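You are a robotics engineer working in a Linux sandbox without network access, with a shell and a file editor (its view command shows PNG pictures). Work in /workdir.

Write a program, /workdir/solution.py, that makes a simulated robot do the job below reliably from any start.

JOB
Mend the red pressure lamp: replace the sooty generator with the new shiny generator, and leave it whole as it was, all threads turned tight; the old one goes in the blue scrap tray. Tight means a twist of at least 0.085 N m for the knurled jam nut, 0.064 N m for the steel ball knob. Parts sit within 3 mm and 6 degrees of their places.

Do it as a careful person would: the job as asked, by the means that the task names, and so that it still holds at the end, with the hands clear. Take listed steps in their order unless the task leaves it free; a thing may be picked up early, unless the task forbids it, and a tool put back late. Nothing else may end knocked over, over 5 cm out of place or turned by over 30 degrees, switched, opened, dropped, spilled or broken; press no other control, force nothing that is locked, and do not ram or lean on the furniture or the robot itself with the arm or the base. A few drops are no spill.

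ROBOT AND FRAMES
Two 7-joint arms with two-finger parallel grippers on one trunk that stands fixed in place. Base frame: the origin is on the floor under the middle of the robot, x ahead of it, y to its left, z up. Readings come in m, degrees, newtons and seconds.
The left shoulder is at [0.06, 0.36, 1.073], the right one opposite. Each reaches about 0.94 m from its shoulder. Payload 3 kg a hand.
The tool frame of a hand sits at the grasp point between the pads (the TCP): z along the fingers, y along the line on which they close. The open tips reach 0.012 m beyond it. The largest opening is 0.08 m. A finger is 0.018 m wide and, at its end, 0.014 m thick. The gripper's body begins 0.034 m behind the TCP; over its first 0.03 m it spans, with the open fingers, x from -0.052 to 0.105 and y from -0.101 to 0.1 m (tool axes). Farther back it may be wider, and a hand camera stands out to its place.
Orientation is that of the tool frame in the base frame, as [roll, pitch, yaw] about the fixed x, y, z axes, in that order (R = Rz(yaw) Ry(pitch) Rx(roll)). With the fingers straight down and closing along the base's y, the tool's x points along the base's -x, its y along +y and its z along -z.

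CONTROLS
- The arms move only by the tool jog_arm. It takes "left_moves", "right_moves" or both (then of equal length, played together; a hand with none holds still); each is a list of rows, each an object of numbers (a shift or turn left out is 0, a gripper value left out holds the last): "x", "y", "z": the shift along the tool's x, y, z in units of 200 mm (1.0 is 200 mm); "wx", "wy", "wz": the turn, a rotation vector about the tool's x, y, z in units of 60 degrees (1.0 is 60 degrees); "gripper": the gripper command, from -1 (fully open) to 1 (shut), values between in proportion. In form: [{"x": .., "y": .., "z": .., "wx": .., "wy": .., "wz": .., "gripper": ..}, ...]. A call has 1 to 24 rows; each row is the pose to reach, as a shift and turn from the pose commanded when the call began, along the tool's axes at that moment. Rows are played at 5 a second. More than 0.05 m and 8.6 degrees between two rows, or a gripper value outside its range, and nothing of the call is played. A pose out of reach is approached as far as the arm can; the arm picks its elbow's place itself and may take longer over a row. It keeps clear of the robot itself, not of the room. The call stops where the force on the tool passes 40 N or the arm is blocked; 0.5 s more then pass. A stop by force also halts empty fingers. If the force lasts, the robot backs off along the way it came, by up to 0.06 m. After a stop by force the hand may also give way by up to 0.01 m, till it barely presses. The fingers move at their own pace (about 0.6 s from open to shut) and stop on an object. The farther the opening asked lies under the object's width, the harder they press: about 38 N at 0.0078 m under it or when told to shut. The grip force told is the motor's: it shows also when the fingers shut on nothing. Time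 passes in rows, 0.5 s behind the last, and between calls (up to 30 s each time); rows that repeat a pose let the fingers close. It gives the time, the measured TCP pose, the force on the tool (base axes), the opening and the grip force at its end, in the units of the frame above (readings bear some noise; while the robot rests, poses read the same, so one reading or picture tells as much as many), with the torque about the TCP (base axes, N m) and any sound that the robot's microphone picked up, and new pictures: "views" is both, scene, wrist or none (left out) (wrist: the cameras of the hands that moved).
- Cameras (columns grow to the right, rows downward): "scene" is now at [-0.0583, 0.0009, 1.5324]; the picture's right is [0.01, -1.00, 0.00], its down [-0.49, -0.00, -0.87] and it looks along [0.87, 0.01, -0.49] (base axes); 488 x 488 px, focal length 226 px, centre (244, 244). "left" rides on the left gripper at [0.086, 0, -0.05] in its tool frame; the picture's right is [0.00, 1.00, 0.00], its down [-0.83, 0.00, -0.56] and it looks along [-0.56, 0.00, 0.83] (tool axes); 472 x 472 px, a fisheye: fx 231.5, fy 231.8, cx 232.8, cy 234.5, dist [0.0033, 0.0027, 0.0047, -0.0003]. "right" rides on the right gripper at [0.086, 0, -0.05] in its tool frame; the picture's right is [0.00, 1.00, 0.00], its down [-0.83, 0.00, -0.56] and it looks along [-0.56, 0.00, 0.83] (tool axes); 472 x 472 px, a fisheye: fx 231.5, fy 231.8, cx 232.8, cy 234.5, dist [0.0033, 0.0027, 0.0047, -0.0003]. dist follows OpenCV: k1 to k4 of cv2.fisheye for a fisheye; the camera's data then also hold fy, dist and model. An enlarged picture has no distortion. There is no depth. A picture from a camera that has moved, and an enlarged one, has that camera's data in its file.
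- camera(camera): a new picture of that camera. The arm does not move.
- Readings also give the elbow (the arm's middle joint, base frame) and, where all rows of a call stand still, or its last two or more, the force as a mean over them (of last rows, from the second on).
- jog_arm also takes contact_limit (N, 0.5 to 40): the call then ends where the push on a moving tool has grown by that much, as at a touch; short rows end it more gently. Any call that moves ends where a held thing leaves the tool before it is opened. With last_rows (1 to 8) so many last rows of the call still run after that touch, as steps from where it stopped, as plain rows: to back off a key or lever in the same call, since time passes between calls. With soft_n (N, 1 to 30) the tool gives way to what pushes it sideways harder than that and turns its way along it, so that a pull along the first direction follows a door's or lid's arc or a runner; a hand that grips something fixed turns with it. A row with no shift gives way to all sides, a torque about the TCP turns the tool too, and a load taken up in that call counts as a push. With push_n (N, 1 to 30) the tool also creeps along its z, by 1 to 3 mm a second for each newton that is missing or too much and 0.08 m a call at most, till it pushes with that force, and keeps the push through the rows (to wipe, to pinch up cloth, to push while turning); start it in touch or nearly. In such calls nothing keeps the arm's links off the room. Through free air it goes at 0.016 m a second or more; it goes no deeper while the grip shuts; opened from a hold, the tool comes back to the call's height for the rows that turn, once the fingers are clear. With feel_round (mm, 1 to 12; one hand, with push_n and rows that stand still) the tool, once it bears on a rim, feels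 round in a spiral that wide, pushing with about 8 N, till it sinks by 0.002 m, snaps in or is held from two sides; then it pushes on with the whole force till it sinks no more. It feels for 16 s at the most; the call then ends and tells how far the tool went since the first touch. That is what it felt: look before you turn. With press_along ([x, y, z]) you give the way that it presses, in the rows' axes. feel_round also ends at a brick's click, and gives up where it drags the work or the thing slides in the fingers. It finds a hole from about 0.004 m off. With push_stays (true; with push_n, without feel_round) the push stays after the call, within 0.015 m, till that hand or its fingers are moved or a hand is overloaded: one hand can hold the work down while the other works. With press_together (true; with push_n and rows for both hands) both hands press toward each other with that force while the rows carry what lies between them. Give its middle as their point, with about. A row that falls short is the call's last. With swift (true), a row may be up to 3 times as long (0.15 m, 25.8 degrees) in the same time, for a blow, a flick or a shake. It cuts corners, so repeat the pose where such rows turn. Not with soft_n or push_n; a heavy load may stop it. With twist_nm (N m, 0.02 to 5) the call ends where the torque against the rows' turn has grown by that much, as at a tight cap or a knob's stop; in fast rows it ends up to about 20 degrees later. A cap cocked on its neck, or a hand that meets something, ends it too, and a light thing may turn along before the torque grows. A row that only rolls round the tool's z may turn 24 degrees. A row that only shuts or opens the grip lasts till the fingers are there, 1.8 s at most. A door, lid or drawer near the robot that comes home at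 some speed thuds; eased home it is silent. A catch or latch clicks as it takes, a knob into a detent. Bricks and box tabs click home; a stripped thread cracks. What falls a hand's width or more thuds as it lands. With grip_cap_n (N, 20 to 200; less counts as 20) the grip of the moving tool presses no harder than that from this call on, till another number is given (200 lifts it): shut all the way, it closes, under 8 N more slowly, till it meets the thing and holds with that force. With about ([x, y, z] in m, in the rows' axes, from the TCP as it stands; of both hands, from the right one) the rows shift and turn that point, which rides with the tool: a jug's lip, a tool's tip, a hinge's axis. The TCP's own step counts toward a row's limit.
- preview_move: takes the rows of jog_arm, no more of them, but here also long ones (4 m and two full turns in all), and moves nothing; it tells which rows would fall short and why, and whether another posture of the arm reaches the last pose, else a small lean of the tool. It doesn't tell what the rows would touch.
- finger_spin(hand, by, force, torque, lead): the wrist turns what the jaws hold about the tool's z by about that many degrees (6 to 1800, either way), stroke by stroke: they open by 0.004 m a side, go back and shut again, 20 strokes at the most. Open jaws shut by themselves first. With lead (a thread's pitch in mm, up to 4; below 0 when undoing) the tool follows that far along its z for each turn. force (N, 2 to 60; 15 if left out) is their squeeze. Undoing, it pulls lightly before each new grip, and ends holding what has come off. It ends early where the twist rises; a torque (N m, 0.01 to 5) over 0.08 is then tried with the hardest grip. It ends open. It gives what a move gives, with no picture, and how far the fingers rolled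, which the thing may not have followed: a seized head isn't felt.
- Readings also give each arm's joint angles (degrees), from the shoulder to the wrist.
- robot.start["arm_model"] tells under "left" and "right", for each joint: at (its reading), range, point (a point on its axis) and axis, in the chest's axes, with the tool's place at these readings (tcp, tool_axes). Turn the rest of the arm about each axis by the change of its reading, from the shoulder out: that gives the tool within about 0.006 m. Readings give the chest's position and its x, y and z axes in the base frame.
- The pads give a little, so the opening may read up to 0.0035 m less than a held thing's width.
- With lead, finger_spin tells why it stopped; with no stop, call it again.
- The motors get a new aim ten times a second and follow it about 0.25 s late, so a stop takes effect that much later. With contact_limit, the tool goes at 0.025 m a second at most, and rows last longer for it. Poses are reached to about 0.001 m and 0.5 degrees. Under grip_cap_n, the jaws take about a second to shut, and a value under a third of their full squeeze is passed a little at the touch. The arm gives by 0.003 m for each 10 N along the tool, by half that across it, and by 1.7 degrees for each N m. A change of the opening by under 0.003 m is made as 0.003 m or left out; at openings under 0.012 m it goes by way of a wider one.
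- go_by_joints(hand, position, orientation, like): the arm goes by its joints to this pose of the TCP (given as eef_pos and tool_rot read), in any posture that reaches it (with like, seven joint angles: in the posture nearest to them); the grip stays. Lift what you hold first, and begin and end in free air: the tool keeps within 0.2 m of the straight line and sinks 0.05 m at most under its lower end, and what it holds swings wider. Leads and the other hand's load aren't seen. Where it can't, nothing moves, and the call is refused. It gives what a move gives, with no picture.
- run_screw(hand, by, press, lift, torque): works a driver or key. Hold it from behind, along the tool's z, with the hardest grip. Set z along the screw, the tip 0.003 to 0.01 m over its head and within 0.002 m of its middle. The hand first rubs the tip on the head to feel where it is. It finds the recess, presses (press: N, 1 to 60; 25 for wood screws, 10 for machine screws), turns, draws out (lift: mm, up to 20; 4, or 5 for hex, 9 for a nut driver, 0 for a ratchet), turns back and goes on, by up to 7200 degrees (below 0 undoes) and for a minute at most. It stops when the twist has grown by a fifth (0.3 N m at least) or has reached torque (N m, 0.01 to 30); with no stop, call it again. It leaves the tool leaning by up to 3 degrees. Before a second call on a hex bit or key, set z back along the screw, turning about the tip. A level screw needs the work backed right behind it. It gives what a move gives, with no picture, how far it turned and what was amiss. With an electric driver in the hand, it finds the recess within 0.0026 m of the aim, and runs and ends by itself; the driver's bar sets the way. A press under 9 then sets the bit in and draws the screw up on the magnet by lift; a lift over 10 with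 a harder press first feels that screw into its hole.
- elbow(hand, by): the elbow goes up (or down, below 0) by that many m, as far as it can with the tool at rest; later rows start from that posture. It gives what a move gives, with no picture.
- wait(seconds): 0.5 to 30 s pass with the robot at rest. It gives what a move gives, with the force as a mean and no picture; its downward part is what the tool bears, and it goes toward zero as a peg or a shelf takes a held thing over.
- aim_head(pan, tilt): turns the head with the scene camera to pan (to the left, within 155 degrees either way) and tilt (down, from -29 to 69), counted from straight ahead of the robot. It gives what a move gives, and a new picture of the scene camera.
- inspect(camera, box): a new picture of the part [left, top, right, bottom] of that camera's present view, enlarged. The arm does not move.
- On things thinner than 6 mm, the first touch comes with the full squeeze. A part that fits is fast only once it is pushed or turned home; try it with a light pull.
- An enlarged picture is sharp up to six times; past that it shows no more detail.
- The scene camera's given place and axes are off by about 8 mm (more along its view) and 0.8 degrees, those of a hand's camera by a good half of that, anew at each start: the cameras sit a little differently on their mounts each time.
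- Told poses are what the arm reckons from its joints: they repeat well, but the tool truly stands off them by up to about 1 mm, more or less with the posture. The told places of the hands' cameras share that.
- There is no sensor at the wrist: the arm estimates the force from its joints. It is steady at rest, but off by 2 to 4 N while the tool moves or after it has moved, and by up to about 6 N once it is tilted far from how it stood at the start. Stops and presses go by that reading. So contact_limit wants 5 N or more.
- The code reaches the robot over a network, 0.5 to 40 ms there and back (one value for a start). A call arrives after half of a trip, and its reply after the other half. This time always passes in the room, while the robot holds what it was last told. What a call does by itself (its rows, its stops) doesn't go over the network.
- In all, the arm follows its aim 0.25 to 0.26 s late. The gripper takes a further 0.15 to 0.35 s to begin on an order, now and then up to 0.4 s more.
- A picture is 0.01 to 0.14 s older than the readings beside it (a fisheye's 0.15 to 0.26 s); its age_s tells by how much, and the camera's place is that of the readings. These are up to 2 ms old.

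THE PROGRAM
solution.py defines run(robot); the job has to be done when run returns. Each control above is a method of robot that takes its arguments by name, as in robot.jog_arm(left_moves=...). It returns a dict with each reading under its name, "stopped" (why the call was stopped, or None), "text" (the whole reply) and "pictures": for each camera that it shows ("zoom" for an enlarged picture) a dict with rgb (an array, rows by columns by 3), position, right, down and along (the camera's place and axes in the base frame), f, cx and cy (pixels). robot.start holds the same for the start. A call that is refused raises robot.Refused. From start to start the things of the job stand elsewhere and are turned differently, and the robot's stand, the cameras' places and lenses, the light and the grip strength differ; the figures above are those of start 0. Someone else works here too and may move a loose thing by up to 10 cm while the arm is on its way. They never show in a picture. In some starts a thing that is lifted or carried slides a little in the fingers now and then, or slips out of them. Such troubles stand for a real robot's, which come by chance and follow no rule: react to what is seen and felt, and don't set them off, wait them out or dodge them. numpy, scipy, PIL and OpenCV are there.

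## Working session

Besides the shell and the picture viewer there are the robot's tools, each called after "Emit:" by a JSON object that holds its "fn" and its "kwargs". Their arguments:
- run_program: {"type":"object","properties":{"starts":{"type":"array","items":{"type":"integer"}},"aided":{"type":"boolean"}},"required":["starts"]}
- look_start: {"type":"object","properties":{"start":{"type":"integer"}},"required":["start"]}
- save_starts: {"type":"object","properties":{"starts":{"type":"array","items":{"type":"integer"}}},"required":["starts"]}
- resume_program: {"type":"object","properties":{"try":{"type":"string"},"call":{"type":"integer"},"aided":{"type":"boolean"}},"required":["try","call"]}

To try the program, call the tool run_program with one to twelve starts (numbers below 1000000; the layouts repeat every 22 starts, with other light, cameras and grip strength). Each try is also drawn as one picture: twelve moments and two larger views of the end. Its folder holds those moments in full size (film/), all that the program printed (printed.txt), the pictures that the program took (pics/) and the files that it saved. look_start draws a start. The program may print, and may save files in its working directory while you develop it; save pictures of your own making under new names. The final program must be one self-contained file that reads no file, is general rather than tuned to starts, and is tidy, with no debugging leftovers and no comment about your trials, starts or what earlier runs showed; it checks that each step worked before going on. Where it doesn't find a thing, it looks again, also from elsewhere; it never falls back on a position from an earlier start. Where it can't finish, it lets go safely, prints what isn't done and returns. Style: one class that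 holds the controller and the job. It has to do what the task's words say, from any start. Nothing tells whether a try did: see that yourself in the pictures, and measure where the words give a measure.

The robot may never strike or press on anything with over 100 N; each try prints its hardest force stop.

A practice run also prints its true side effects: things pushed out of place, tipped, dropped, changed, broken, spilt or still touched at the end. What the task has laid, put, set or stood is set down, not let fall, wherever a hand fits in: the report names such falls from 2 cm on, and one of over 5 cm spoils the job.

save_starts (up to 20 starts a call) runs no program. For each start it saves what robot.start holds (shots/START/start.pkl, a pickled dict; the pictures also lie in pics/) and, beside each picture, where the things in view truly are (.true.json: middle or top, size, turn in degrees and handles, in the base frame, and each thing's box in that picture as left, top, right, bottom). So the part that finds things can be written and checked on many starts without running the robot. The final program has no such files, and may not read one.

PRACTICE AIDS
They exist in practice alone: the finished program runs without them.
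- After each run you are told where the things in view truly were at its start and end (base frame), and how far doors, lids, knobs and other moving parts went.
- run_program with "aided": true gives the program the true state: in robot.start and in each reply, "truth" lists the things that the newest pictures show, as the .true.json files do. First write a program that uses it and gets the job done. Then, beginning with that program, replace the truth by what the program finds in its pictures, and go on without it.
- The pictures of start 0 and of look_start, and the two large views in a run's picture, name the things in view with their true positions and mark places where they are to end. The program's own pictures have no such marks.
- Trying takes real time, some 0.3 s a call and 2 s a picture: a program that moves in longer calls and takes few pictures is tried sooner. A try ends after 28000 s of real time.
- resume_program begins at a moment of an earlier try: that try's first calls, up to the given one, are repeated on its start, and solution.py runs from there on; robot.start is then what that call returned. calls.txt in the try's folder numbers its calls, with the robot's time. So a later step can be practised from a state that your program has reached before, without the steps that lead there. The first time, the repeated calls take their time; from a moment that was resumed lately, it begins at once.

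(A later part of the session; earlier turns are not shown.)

```bash
cd /workdir; cat > /tmp/tw.py <<'E'
import sys,re
for d in sys.argv[1:]:
    t=open(d+'/log.txt').read()
    t=t[t.index('===== tighten the jam nut'):t.index('===== fit the cup')]
    o=[]; last=None
    for l in t.split('\n'):
        m=re.match(r'\d+ \S+ jog_ l .*?\] (-?\d+) F',l)
        if not m: continue
        y=int(m.group(1)); y=y-360 if y>90 else y
        if 'twist_nm' in l: o.append(('%d'%(last-y))+('!@%d'%last if 'STOP' in l else ''))
        last=y
    print(d[5:],' '.join(o[-16:]))
E
python3 /tmp/tw.py runs/043_start{2,4,5,9,14} runs/041_start{6,10,13,17,19,3,7}; grep -m3 "twist_nm.*STOP" runs/043_start2/log.txt | cut -c1-330; sed -n '/===== take off the globe/,/does not go/p' runs/043_start12/log.txt | cut -c1-165 | sed 's/ q \[.*\]//' | head -50
```

```text
043_start2 24 24 24 24 24 24 24 24 24 24!@-111 12 24 24 4!@-111 1!@-115
043_start4 24 24 24 24 23 24 24 23 25 6!@-139 12 24 24 24 4!@-163 1!@-167
043_start5 24 24 24 24 24 24 24 24 24 24 24 24 24 24 24!@-156 11!@-180
043_start9 24 24 23 24 24 24 16!@-132 11 24 24 24 24 8!@-108 11 13!@-127 2!@-140
043_start14 24 24 24 24 24 25 24 24 24 24 24 22!@-165 12 2!@-117 2!@-119
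041_start6 23 25 23 24 24 24 24 24 24 23 13!@-142 12 24 15!@-119 0!@-134
041_start10 24 24 24 24 24 24 24 14!@-133 12 24 24 24 24 6!@-109 4!@-115
041_start13 25 24 24 23 24 24 23 25!@-135 11 24 24 24 24 23!@-111 5!@-134
041_start17 24 23 24 24 24 24 23 25 23 24 24 24 8!@-123 2!@-131
041_start19 19!@-111 12 24 24 23!@-111 12 24 24 24 24 24 24 23 12!@-159 1!@-171
041_start3 23 16!@-144 12 21!@-172 12 24 24 23 24 24 24 24 24 23 4!@-121 3!@-125
041_start7 24 13!@-147 13 23 24 24 24 24 24 22!@-171 12 24 24 24 23!@-122 1!@-145
502 928.7 jog_ l 13 {'twist_nm': 0.25} [-26.7, 1.1, 139.1] -135 F [2, -3, 2] op 19.7 39 q [26, 31, 2, 96, -58, 54, -71] STOP stopped in row 13 (left hand): the torque grew by the amount asked; the commanded pose is now the measured one
515 948.8 jog_ l 13 {'twist_nm': 0.25} [-26.4, 0.4, 139.2] -115 F [-1, -2, 2] op 20.3 39 q [30, 39, 2, 81, -48, 73, -64] STOP stopped in row 6 (left hand): the torque grew by the amount asked; the commanded pose is now the measured one
516 950.4 jog_ l 13 {'twist_nm': 0.25} [-26.4, 0.5, 139.2] -116 F [1, 0, 2] op 20.3 39 q [29, 38, 2, 83, -49, 72, -64] STOP stopped in row 6 (left hand): the torque grew by the amount asked; the commanded pose is now the measured one
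===== take off the globe call 86 cpu 10
87 302.2 jog_ l 1  [-0.3, -0.4, 310.0] 0 F [0, 1, 0] op 80.1 0 
88 306.5 jog_ l 19  [-30.9, 35.8, 311.1] -140 F [1, 0, 0] op 12.5 0 
89 307.5 jog_ l 2  [-29.9, 38.2, 270.6] -140 F [1, 2, 2] op 12.5 0 
   see 91 pic 22 globe  [0.6, 0.3, 113.0] sup 0.86  moved [0.6, 0.3, 0.0]  err [-0.7, -0.6, 0.1] true yaw 0.0 tilt 0
92 309.3 jog_ l 1  [-28.8, 36.5, 253.1] -140 F [1, 0, 2] op 12.5 0 
93 311.5 jog_ l 2 {'contact_limit': 7} [-30.4, 36.6, 211.5] -140 F [1, -1, 0] op 12.5 0 
94 312.2 jog_ l 1  [-29.4, 37.7, 211.0] -140 F [0, -2, 1] op 12.5 0 
95 313.3 jog_ l 1 {'grip_cap_n': 30} [-30.4, 36.6, 211.4] -140 F [-1, -1, 0] op 4.2 30 
96 315.2 jog_ l 7 {'contact_limit': 12} [-29.8, 37.4, 241.2] -140 F [0, -1, -4] op 4.2 30 
97 316.2 jog_ l 10  [-30.2, 36.7, 291.0] -141 F [1, 0, -2] op 0.0 23 STOP stopped in row 4 (left hand): the held thing left the tool
   !! 97 stopped in row 4 (left hand): the held thing left the tool; the commanded pose is now the measured one
TROUBLE RuntimeError('the globe slipped out of the fingers')
99 319.4 jog_ l 1 {'grip_cap_n': 200} [-30.0, 36.6, 290.7] -141 F [1, -1, -2] op 10.9 0 
   see 101 pic 23 globe  [-0.9, 1.2, 113.0] sup 0.84  moved [-0.9, 1.2, 0.0]  err [-0.2, -0.7, 0.1] true yaw 12.0 tilt 0
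102 321.2 jog_ l 1  [-31.5, 37.6, 271.3] -140 F [1, 0, 1] op 10.9 0 
   see 104 pic 24 globe  [-0.7, 1.0, 113.0] sup 0.80  moved [0.2, -0.1, 0.0]  err [-0.0, -0.9, 0.1] true yaw 12.0 tilt 0
105 323.1 jog_ l 1  [-31.5, 37.3, 253.5] -140 F [2, 1, -1] op 10.9 0 
106 325.2 jog_ l 2 {'contact_limit': 7} [-30.9, 37.9, 211.1] -140 F [0, -1, 2] op 10.9 0 
107 326.0 jog_ l 1  [-31.0, 37.8, 210.6] -140 F [1, 1, 0] op 10.9 0 
108 327.1 jog_ l 1 {'grip_cap_n': 30} [-31.2, 37.2, 210.9] -140 F [1, 0, 1] op 3.9 30 
109 329.0 jog_ l 7 {'contact_limit': 12} [-30.8, 37.5, 241.1] -140 F [2, 1, -4] op 3.9 30 
110 331.5 jog_ l 10  [-30.6, 36.6, 389.0] -140 F [1, -1, -2] op 3.9 30 
   see 112 pic 25 globe held [-0.1, 2.1, 290.5] sup 0.85  moved [0.8, 1.5, 0.1]  err [-0.4, -0.8, 0.6] true yaw 14.0 tilt 1
   see 112 pic 25 globe held [-0.1, 2.1, 290.6] sup 0.86  moved [0.7, 1.5, 7.2]  err [-0.4, -0.7, 0.7] true yaw 14.0 tilt 1
113 334.9 jog_ l 5  [30.8, 198.4, 389.6] -150 F [0, 0, -3] op 3.9 31 
114 346.2 jog_ l 7 {'contact_limit': 8} [31.3, 199.6, 137.7] -150 F [0, 0, -2] op 3.9 30 
   see 116 pic 26 globe held [53.5, 161.0, 39.7] sup 0.61  moved [-2.0, 0.8, -0.1]  err [1.3, 2.1, 6.7] true yaw 3.0 tilt 5
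   see 116 pic 26 globe held [53.7, 160.8, 39.1] sup 0.61  moved [-1.8, 0.6, 6.4]  err [1.5, 1.9, 6.2] true yaw 3.0 tilt 5
   see 117 pic 27 block  [55.6, 160.0, 0.0] sup 0.84  moved [0.0, 0.2, 0.0] 
118 348.1 jog_ l 1 {'contact_limit': 10} [33.5, 199.1, 138.3] -150 F [0, 0, -2] op 3.9 30 
119 350.4 jog_ l 9 {'contact_limit': 6} [33.0, 198.5, 105.3] -150 F [1, 0, 0] op 3.9 30 
120 352.1 jog_ l 8 {'contact_limit': 5} [33.5, 198.7, 102.7] -150 F [1, 0, 0] op 3.9 30 STOP stopped in row 6 (left hand): the forc
   see 122 pic 28 globe held [56.5, 159.7, 5.0] sup 0.63  moved [-0.3, -0.3, 0.1]  err [0.3, 1.8, 7.1] true yaw 4.0 tilt 5
   see 122 pic 28 globe held [57.0, 158.7, 4.0] sup 0.62  moved [0.2, -1.4, 6.0]  err [0.8, 0.8, 6.1] true yaw 4.0 tilt 5
123 354.4 jog_ l 4  [34.4, 198.6, 137.4] -150 F [0, 1, -3] op 3.9 30 
124 355.1 jog_ l 1 {'contact_limit': 8} [32.9, 198.8, 138.3] -151 F [1, -1, -3] op 3.9 30 
   see 126 pic 29 globe held [54.2, 159.7, 40.1] sup 0.59  moved [-0.4, -0.4, -0.1]  err [-0.1, 0.8, 7.2] true yaw 3.0 tilt 5
   see 126 pic 29 globe held [54.8, 158.7, 38.9] sup 0.60  moved [0.2, -1.3, 5.7]  err [0.5, -0.2, 6.0] true yaw 3.0 tilt 5
   see 127 pic 30 block  [54.6, 159.8, 0.0] sup 0.85  moved [-1.0, -0.2, 0.0] 
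128 357.0 jog_ l 1 {'contact_limit': 10} [33.0, 199.2, 137.9] -150 F [0, 0, -2] op 3.9 30 
129 359.1 jog_ l 8 {'contact_limit': 6} [32.9, 198.6, 106.7] -150 F [2, -1, -1] op 3.9 30 
130 360.5 jog_ l 8 {'contact_limit': 5} [33.1, 199.3, 102.9] -150 F [1, 0, 0] op 3.9 31 STOP stopped in row 5 (left hand): the forc
   see 132 pic 31 globe held [54.9, 159.8, 5.0] sup 0.64  moved [0.3, 0.4, 0.2]  err [0.7, 1.9, 6.1] true yaw 3.0 tilt 5
   see 132 pic 31 globe held [56.2, 159.2, 3.2] sup 0.62  moved [1.6, -0.2, 5.3]  err [1.9, 1.4, 4.3] true yaw 3.0 tilt 5
133 362.9 jog_ l 4  [32.9, 199.3, 137.4] -150 F [0, 0, -4] op 3.9 30 
134 363.6 jog_ l 1 {'contact_limit': 8} [32.4, 198.5, 138.1] -150 F [0, 0, -4] op 3.9 30 
   see 136 pic 32 globe held [54.1, 159.5, 40.0] sup 0.60  moved [-0.3, -0.2, -0.1]  err [-0.1, 1.6, 7.1] true yaw 3.0 tilt 5
   see 136 pic 32 globe held [54.8, 158.2, 38.6] sup 0.63  moved [0.4, -1.5, 5.4]  err [0.6, 0.3, 5.7] true yaw 3.0 tilt 5
   see 137 pic 33 block  [55.4, 159.8, 0.0] sup 0.86  moved [0.8, -0.0, 0.0] 
```

```bash
cd /workdir && ls && ls dev tools && wc -l dev/final.py && sed -n 1,330p dev/final.py
```

```text
__pycache__
dev
lib.py
pics
runs
shots
solution.py
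start0
tools
dev:
__pycache__
aided.py
ba1.pkl
ba1.py
chk1.py
chk2.py
data.py
dims.py
drops.py
ev.py
ev2.py
faults.py
final.py
final_v1.py
final_v2.py
knob.py
mock.py
ov.py
plane.py
rooms.py
rs.py
rz.py
shapes.py
t1.py
t2.py
t3.py
t4.py
t5.py
tints.py
vis.py
wrap.py

tools:
build.py
mont.py
nutlog.py
ortho.py
pics.py
sel.py
slides.py
1366 dev/final.py
"""Mends the red pressure lamp: takes it apart, swaps the generator and puts it together again.

The left hand handles the parts and finds them by fitting wire models to its camera's pictures.
The right hand holds the lamp down and scraps the sooty generator.
Lengths are in metres and angles in degrees, unless a comment says otherwise.
"""
from contextlib import suppress
from functools import cache
from itertools import islice, product
from types import SimpleNamespace

import cv2
import numpy as np
from scipy.spatial.distance import cdist
from scipy.spatial.transform import Rotation

UP = np.array([0., 0., 1.])

# ---------------------------------------------------------------- the robot

SHOULDERS = {'left': np.array([.06, .36, 1.073]), 'right': np.array([.06, -.36, 1.073])}
WRIST_BACK, WRIST_ASIDE, ARM_LENGTH = .207, .088, .7135
CAMERA_PLACE = np.array([.086, 0, -.05])
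CAMERA_AXES = np.array([[0, 1, 0], [-.82687, 0, -.5624], [-.5624, 0, .82687]])
# Convex pieces of a finger, by their end faces in mm: half width, inner and outer side, place along the tool.
FINGER = [[(9, 0, 14, 11), (9, 0, 15, -9)], [(10, 8, 16, -9), (11, 16, 28, -25), (11, 10, 28, -36)]]
# Boxes in mm (x, y and z range in the tool frame): palm, camera, cable box and wrist.
HAND = [(-22, 22, -102, 102, -50, -34), (-32, 32, -102, 102, -104, -50), (65, 115, -25, 25, -105, -45),
        (-56, -30, -30, 30, -90, -50), (-48, 48, -48, 48, -260, -104)]
# The forearm's end in mm (toward the elbow, sideways, along the tool), from the wrist.
FOREARM = (33, 160, -60, 130, -55, 55)

# ---------------------------------------------------------------- the lamp and its repair board


def wall(radius, low, high):
    return radius, 0, 0, low, 0, 0, high


def model(least, size, middle, rings=(), rods=(), solids=(), tint=(0, np.inf)):
    """A wire model in mm: rings (radius, z), rods (radius, two ends), upright cylinders that hide what is behind.

    least is the support at which it counts as seen, size and middle (a height) frame its picture,
    and tint bounds the ratio of blue to red in its colour.
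    """
    return dict(least=least, size=size / 1000, middle=middle / 1000, tint=tint, turn=np.eye(3),
                rings=np.reshape(rings, (-1, 2)) / 1000, rods=np.reshape(rods, (-1, 7)) / 1000,
                solids=np.reshape(solids, (-1, 5)) / 1000)


GREY, BRASS_OR_RED = (.6, np.inf), (0, .44)
MODELS = {
    'board': model(.3, 600, 0, rods=[(0, x, y, 0, x, y + 140, 0) for x in (-110, 110) for y in (-280, -140, 0, 140)]
                   + [(0, -110, y, 0, 110, y, 0) for y in (-280, 280)], solids=[(0, 0, 70, 0, 260)]),
    'block': model(.6, 70, 14, rings=[(6.3, 14)]),
    'gallery': model(.4, 160, 120, rings=[(51.5, 120.9), (49.7, 114.5), (59.7, 113.8), (36.7, 115.7)]),
    'stub': model(.45, 70, 126, rings=[(6.1, 125.6), (3.2, 126.7)]),
    'stud': model(.4, 70, 265, rings=[(2, 271)], rods=[wall(3, 260, 269)]),
    'knob': model(.38, 80, 12, rings=[(8.8, 21.9), (12.1, 6), (8.4, .5), (3, 0)], rods=[wall(12.25, 6, 18)],
                  solids=[(0, 0, 12.1, 6, 19), (0, 0, 8.4, 0, 21.9)], tint=GREY),
    'hood': model(.5, 170, 25, rings=[(65.45, 8.9), (29, 48.4)], solids=[(0, 0, 29, 46, 48.4)], tint=BRASS_OR_RED),
    'globe': model(.5, 150, 75, rings=[(46.5, 99), (48.75, 99.6), (46.6, 1.5), (48.85, 1.8)]),
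    'burner': model(.35, 140, 85, rings=[(2, 158), (5.55, .6), (7.7, 10.3)],
                    rods=[wall(3, 104, 156), (0, 8, -5, 99, 8, 5, 99), (0, -35, -5, 88, -35, 5, 88)]
                    + [(0, -32, y, 97, -6, y, 97) for y in (-7.8, 7.8)]
                    + [(3.9, 0, 9 * side, 94.5, 0, 20 * side, 94.5) for side in (-1, 1)],
                    solids=[(0, 0, 5.55, 0, 86), (0, 0, 7.7, 10.3, 12), (-27, 0, 8, 75, 86), (-14, 0, 7, 80, 97)]),
    'cup': model(.4, 80, 8, rings=[(12.7, 12.7), (11.9, 13.1), (3.65, 12.2), (5.05, 12.2), (12.8, 1.3), (3.65, 0)],
                 rods=[wall(12.85, 2, 12)], solids=[(0, 0, 12.7, 0, 12.2)], tint=GREY),
    'nut': model(.45, 80, 20, rings=[(9.4, 29.8), (3.65, 29.8), (10.4, 1.5), (9.4, 0), (6.3, 0)],
                 rods=[wall(10.3, 2, 28)], solids=[(0, 0, 9.4, 0, 29.8), (0, 0, 10.3, 0, 28.5)], tint=BRASS_OR_RED),
    'new generator': model(.4, 100, 45, rings=[(5, 11.8), (5, 10.3), (2.8, .8), (1.15, 82)],
                           rods=[wall(2.95, 14, 74)], solids=[(0, 0, 2.8, 0, 76), (0, 0, 5, 10, 11.8)],
                           tint=BRASS_OR_RED),
}
MODELS['old generator'] = dict(MODELS['new generator'], tint=GREY)


def part(base, seat, grip, width, opening, force, hover, columns, proud=0., beside=0., rights=0):
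    """How a part sits on the lamp and how it is handled.

    Fitted, its foot is seat over the board, in line with base; it rests proud of that till screwed or pushed home.
    It is gripped at grip over its foot and beside its axis; hover above that, the hand stops to look.
    columns are cylinders (radius, height) that contain it.
    A part that can be picked up after toppling rights itself from a lean of up to rights.
    """
    return SimpleNamespace(base=base, seat=seat, grip=grip, width=width, opening=opening, force=force, hover=hover,
                           columns=columns, radius=columns[0][0], length=columns[-1][1], proud=proud, beside=beside,
                           rights=rights)


PARTS = {
    'knob': part('stud', .260, .015, .0243, .040, 25, .035, [(.0123, .0225)], proud=.006, rights=16),
    'hood': part('stud', .206, .044, .0574, .080, 25, .045, [(.066, .020), (.048, .034), (.030, .053)]),
    'globe': part('gallery', .113, .098, .0040, .012, 30, .060, [(.049, .100)], beside=.0475),
    'burner': part('gallery', .113, .131, .0055, .020, 200, .045, [(.040, .100), (.004, .158)], proud=.0013),
    'cup': part('stub', .146, .020, .0255, .037, 20, .055, [(.0128, .013)], rights=21),
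    'nut': part('stub', .116, .023, .0203, .031, 30, .070, [(.0104, .030)], proud=.0055, rights=16),
    'old generator': part('stub', .116, .056, .0050, .022, 30, .040, [(.0045, .012), (.003, .082)], rights=2),
    'new generator': part('stub', .116, .061, .0053, .022, 30, .040, [(.0045, .012), (.003, .082)], rights=2),
}
STUB_RADIUS, DECK, THREAD_PITCH = .027, .115, .001
BOARD_HALF, BOARD_THICK = (.11, .28), .012
TRAY_SIDES, TRAY_FLOOR, TRAY_RIM = (.09, .125), .004, .018
# Where parts wait: on the board, in its frame, or on the lamp's deck, in the lamp's frame.
BLOCK = (.055, .16, 0)
BOARD_PLACES = {'knob': (-.088, .105, 0), 'hood': (-.047, .22, 0), 'new generator': (-.06, -.135, .004)}
DECK_PLACES = {'cup': (.028, 0, DECK), 'nut': (.005, -.032, DECK)}
# Rings (radius, height) round the part of the lamp that hides what is on the board behind it.
FOUNT = [(.068, .005), (.068, .045), (.059, .114)]
# Upright tubes (x, y, height, outer radius, inner radius or -1 if solid) that contain the fixed things:
# the fount, gallery, rim, socket, stub and valve wheel, and the board's block, holder, peg and cleats.
LAMP_BODY = [(0, 0, .066, .072, -1), (0, 0, .112, .061, -1), (0, 0, .119, .052, .05), (0, 0, .124, .008, -1),
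             (-.027, 0, .127, .006, -1), (-.07, 0, .1, .018, -1)]
FIXTURES = [(.055, .16, .014, .018, -1), (-.06, -.135, .014, .018, -1), (-.06, .135, .014, .005, -1),
            (-.04, -.069, .008, .014, -1), (-.04, .069, .008, .014, -1), (.08, 0, .008, .014, -1)]

# ---------------------------------------------------------------- ways of working

# Hand poses (yaw, tilt, place from the hood's foot) from which the camera's mount is measured.
CALIBRATION_POSES = [(70, 0, (0, 0, .125)), (0, 20, (0, 0, .12)), (0, 0, (-.02, 0, .115)), (-90, 0, (0, 0, .11)),
                     (-180, -45, (-.05, 0, .13)), (-120, -45, (-.03, -.03, .14)), (-150, -20, (-.06, -.03, .17))]
# Hand poses (yaw, tilt, shift) from which to look for a thing that isn't where it was.
VANTAGES = [(-150, -30, (-.09, -.03, 0)), (-100, -30, (-.02, -.12, 0)), (-75, 0, (0, -.02, 0)), (0, 0, (0, 0, 0))]
# Sideways shifts to try when a part doesn't go in.
NUDGES = np.array([(0, 0, 0), (0, 0, 0), (1, 0, 0), (-1, 0, 0), (0, 1, 0), (0, -1, 0)]) * .0015
LOOKOUT, RIGHT_REST = 1.3, np.array([.5, -.3, 1.15])
STROKE = 72
# The left hand's range of yaw, and the least gap that it keeps from other things.
YAWS, MARGIN = (-195, 80), .003

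# ---------------------------------------------------------------- geometry


def rotations(vectors):
    return Rotation.from_rotvec(vectors, degrees=True).as_matrix()


def rotation_vector(matrix):
    return Rotation.from_matrix(matrix).as_rotvec(degrees=True)


def toward(angle):
    return rotations(angle * UP)[:, 0]


def bearing(vector):
    return np.degrees(np.arctan2(vector[1], vector[0]))


def wrap(angle):
    return (angle + 180) % 360 - 180


def level(point, z):
    return np.array([point[0], point[1], z])


def apart(a, b):
    return np.hypot(a[0] - b[0], a[1] - b[1])


def attitude(yaw, tilt):
    """The tool's axes: fingers down and swung by tilt toward yaw, with the camera on the other side."""
    return rotations(yaw * UP) @ rotations([0, -tilt, 0]) @ np.diag([-1., 1, -1])


def in_reach(hand, tcp, tool):
    wrist = tool.T @ (tcp - SHOULDERS[hand]) - WRIST_BACK * UP
    return np.hypot(np.hypot(wrist[0], wrist[1]) - WRIST_ASIDE, wrist[2]) <= ARM_LENGTH


def leaned(hand, tcp, tool):
    """The tool's axes, leaned outward no more than the arm needs to reach tcp."""
    axis = np.cross(tcp - SHOULDERS[hand], UP)
    leans = rotations(np.outer(np.arange(0, 50, .25), axis / np.linalg.norm(axis))) @ tool
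    return next((axes for axes in leans if in_reach(hand, tcp, axes)), leans[-1])


def lean(turn):
    """By how much a part turned that way leans: 0 upright, 90 on its side, 180 on its head."""
    return np.degrees(np.arccos(np.clip(turn[2, 2], -1, 1)))


def foot_height(name, turn):
    """How high a part's foot is over the surface that it rests on, turned that way."""
    if lean(turn) < 1:
        return 0.
    return PARTS[name].radius * np.hypot(turn[0, 2], turn[1, 2]) - PARTS[name].length * min(turn[2, 2], 0)


def gap(points, tubes):
    """The least distance of some points from upright tubes; below zero if one lies inside."""
    aside = cdist(points[:, :2], tubes[:, :2])
    return np.maximum(np.maximum(aside - tubes[:, 3], tubes[:, 4] - aside), points[:, 2:] - tubes[:, 2]).min(initial=1)


def jog_row(shift, turn):
    return dict(zip(('x', 'y', 'z', 'wx', 'wy', 'wz'), map(float, [*shift / .2, *turn / 60])))


@cache
def box_points(box):
    sides = np.reshape(box, (3, 2))
    lines = [np.linspace(low, high, int(abs(high - low) / 8) + 2) for low, high in sides]
    points = np.stack(np.meshgrid(*lines), -1).reshape(-1, 3)
    return points[(points[..., None] == sides).any((1, 2))] / 1000


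def arm_points(hand, tcp, tool, opening):
    """Points all over the hand and the end of its forearm."""
    fingers = [(-10, 10, side * round(opening * 500), side * (round(opening * 500) + thick), *span)
               for side in (-1, 1) for thick, span in ((15, (-9, 12)), (28, (-34, -14)))]
    wrist = tcp - WRIST_BACK * tool[:, 2]
    elbow = SHOULDERS[hand] + .2 * toward(bearing(tcp - SHOULDERS[hand])) + .26 * UP
    aside = np.cross(elbow - wrist, tool[:, 2])
    aside /= np.linalg.norm(aside)
    return np.vstack([tcp + box_points(box) @ tool.T for box in HAND + fingers]
                     + [wrist + box_points(FOREARM) @ np.array([np.cross(tool[:, 2], aside), aside, tool[:, 2]])])


# ---------------------------------------------------------------- vision
# A mount is the camera's shift and turn from its told place on the hand.
# A state is a model's place and its turn about its middle, followed by a mount: twelve numbers.


def sample(image, pixels):
    return cv2.remap(image, pixels.astype(np.float32), None, cv2.INTER_LINEAR)


def camera(view, mount):
    eye = view['tcp'] + (CAMERA_PLACE + mount[..., :3]) @ view['tool'].T
    return eye, CAMERA_AXES @ np.swapaxes(view['tool'] @ rotations(mount[..., 3:]), -1, -2)


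def rays(view, mount, pixels):
    """The camera's place and the directions, one unit deep, in which it sees the pixels."""
    eye, axes = camera(view, mount)
    return eye, np.insert((pixels - view['centre']) / view['f'], 2, 1, axis=-1) @ axes


def project(view, mount, points):
    eye, axes = camera(view, mount)
    seen = (points - eye) @ axes.T
    return np.clip(seen[:, :2] / np.maximum(seen[:, 2:], .005) * view['f'] + view['centre'], -9e3, 9e3).astype(np.int32)


def leave_out(view, mount, pieces):
    """Takes what some convex pieces, given by their corners, cover out of the picture's mask."""
    for piece in pieces:
        cv2.fillConvexPoly(view['free'], cv2.convexHull(project(view, mount, piece)), 0)


def tinted(view, shape):
    """Where the picture has a model's colour."""
    rgb = cv2.GaussianBlur(view['rgb'].astype(np.float32), (0, 0), 1.) + 4
    return (shape['tint'][0] * rgb[..., 0] < rgb[..., 2]) & (rgb[..., 2] < shape['tint'][1] * rgb[..., 0])


def make_view(picture, tcp, opening, mount):
    """An enlarged picture with its edge directions and a mask that leaves out the hand."""
    told = np.array([picture[axis] for axis in ('right', 'down', 'along')])
    image = cv2.GaussianBlur(np.log(picture['rgb'].astype(np.float32) + 25), (0, 0), 1.)
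    dx, dy = (cv2.Sobel(image, cv2.CV_32F, *order, scale=.125) for order in ((1, 0), (0, 1)))
    xx, xy, yy = (dx * dx).sum(2), (dx * dy).sum(2), (dy * dy).sum(2)
    view = dict(tcp=tcp, tool=Rotation.from_matrix(told.T @ CAMERA_AXES).as_matrix(), image=image,
                rgb=picture['rgb'], edges=np.dstack([xx - yy, 2 * xy]) / (xx + yy + .03 ** 2)[..., None],
                free=np.ones(image.shape[:2], np.float32), f=picture['f'], centre=(picture['cx'], picture['cy']))
    pieces = [[(sx * x, sy * (opening * 500 + y), z) for x, *ys, z in piece for y in ys for sx in (-1, 1)]
              for piece in FINGER for sy in (-1, 1)]
    pieces.append([(x, y, z) for x, z in ((22, -33), (32, -70)) for y in (-60, 60)])
    leave_out(view, mount, [np.array(piece) / 1000 @ view['tool'].T + tcp for piece in pieces])
    return dict(view, free=cv2.erode(view['free'], np.ones((5, 5))))


def outline(shape, eyes):
    """Points on a model's edges, their directions and whether they show, for each eye in the model's frame."""
    points, tangents = [], []
    for radius, z in shape['rings']:
        count = int(np.clip(radius * 2000, 14, 56))
        angles = np.arctan2(eyes[:, 1:2], eyes[:, :1]) + (np.arange(count) + .5) * 2 * np.pi / count
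        points.append(np.dstack([radius * np.cos(angles), radius * np.sin(angles), np.full_like(angles, z)]))
        tangents.append(np.dstack([-np.sin(angles), np.cos(angles), np.zeros_like(angles)]))
    for rod in shape['rods']:
        radius, first, last = rod[0], rod[1:4], rod[4:]
        length = np.linalg.norm(last - first)
        line, axis = np.linspace(first, last, int(np.clip(length * 400, 4, 14))), (last - first) / length
        beside = np.cross(axis, eyes - first)
        distance = np.linalg.norm(beside, axis=1, keepdims=True) + 1e-9
        near = np.minimum(radius / distance, 1)
        for side in (-1, 1) if radius else (1,):
            rim = near * np.cross(beside, axis) + side * np.sqrt(1 - near ** 2) * beside
            points.append(line + (radius / distance * rim)[:, None])
            tangents.append(np.broadcast_to(axis, points[-1].shape))
    points, tangents = np.concatenate(points, 1), np.concatenate(tangents, 1)
    shows, sight = np.ones(points.shape[:2], bool), eyes[:, None] - points
    for x, y, radius, low, high in shape['solids']:
        start, way = points[..., :2] - (x, y), sight[..., :2]
        ends = [(z - points[..., 2]) / (sight[..., 2] + 1e-9) for z in (low + .0003, high - .0003)]
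        first, last = np.clip(np.minimum(*ends), 0, 1), np.clip(np.maximum(*ends), 0, 1)
        nearest = np.clip(-(start * way).sum(2) / ((way ** 2).sum(2) + 1e-12), first, last)
        shows &= (last <= first) | (np.linalg.norm(start + nearest[..., None] * way, axis=2) > radius - .0003)
    return points, tangents, shows


def drawn(view, shape, states):
    """For each state the pixels of a model's edges, their normals, their weights and whether they face the camera."""
    eyes, axes = camera(view, states[:, 6:])
    turn = rotations(states[:, 3:6]) @ shape['turn']
    middle = shape['middle'] * UP
    eyes = np.einsum('bji,bj->bi', turn, eyes - states[:, :3] - shape['turn'] @ middle) + middle
    axes = np.swapaxes(axes @ turn, 1, 2)
    points, tangents, shows = outline(shape, eyes)
    points, tangents = (points - eyes[:, None]) @ axes, tangents @ axes
    flat = points[..., :2] / np.maximum(points[..., 2:], .005)
    along = tangents[..., :2] - flat * tangents[..., 2:]
    normals = along[..., ::-1] * (1, -1) / (np.linalg.norm(along, axis=2, keepdims=True) + 1e-9)
    pixels = flat * view['f'] + view['centre']
    return pixels, normals, shows * sample(view['free'], pixels), shows


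def support(view, shape, states, blur=0.):
    """How well the picture's edges follow the model in each state: about 0 by chance, 1 at the very best."""
    edges = cv2.GaussianBlur(view['edges'], (0, 0), blur) if blur else view['edges']
    scores = []
    for some in np.array_split(states, len(states) // 2000 + 1):
        pixels, normals, weights, shows = drawn(view, shape, some)
        seen, x, y = sample(edges, pixels), normals[..., 0], normals[..., 1]
        match = seen[..., 0] * (x * x - y * y) + seen[..., 1] * 2 * x * y
        scores.append((match * weights).sum(1) / np.maximum(weights.sum(1), .4 * shows.sum(1) + 1))
```

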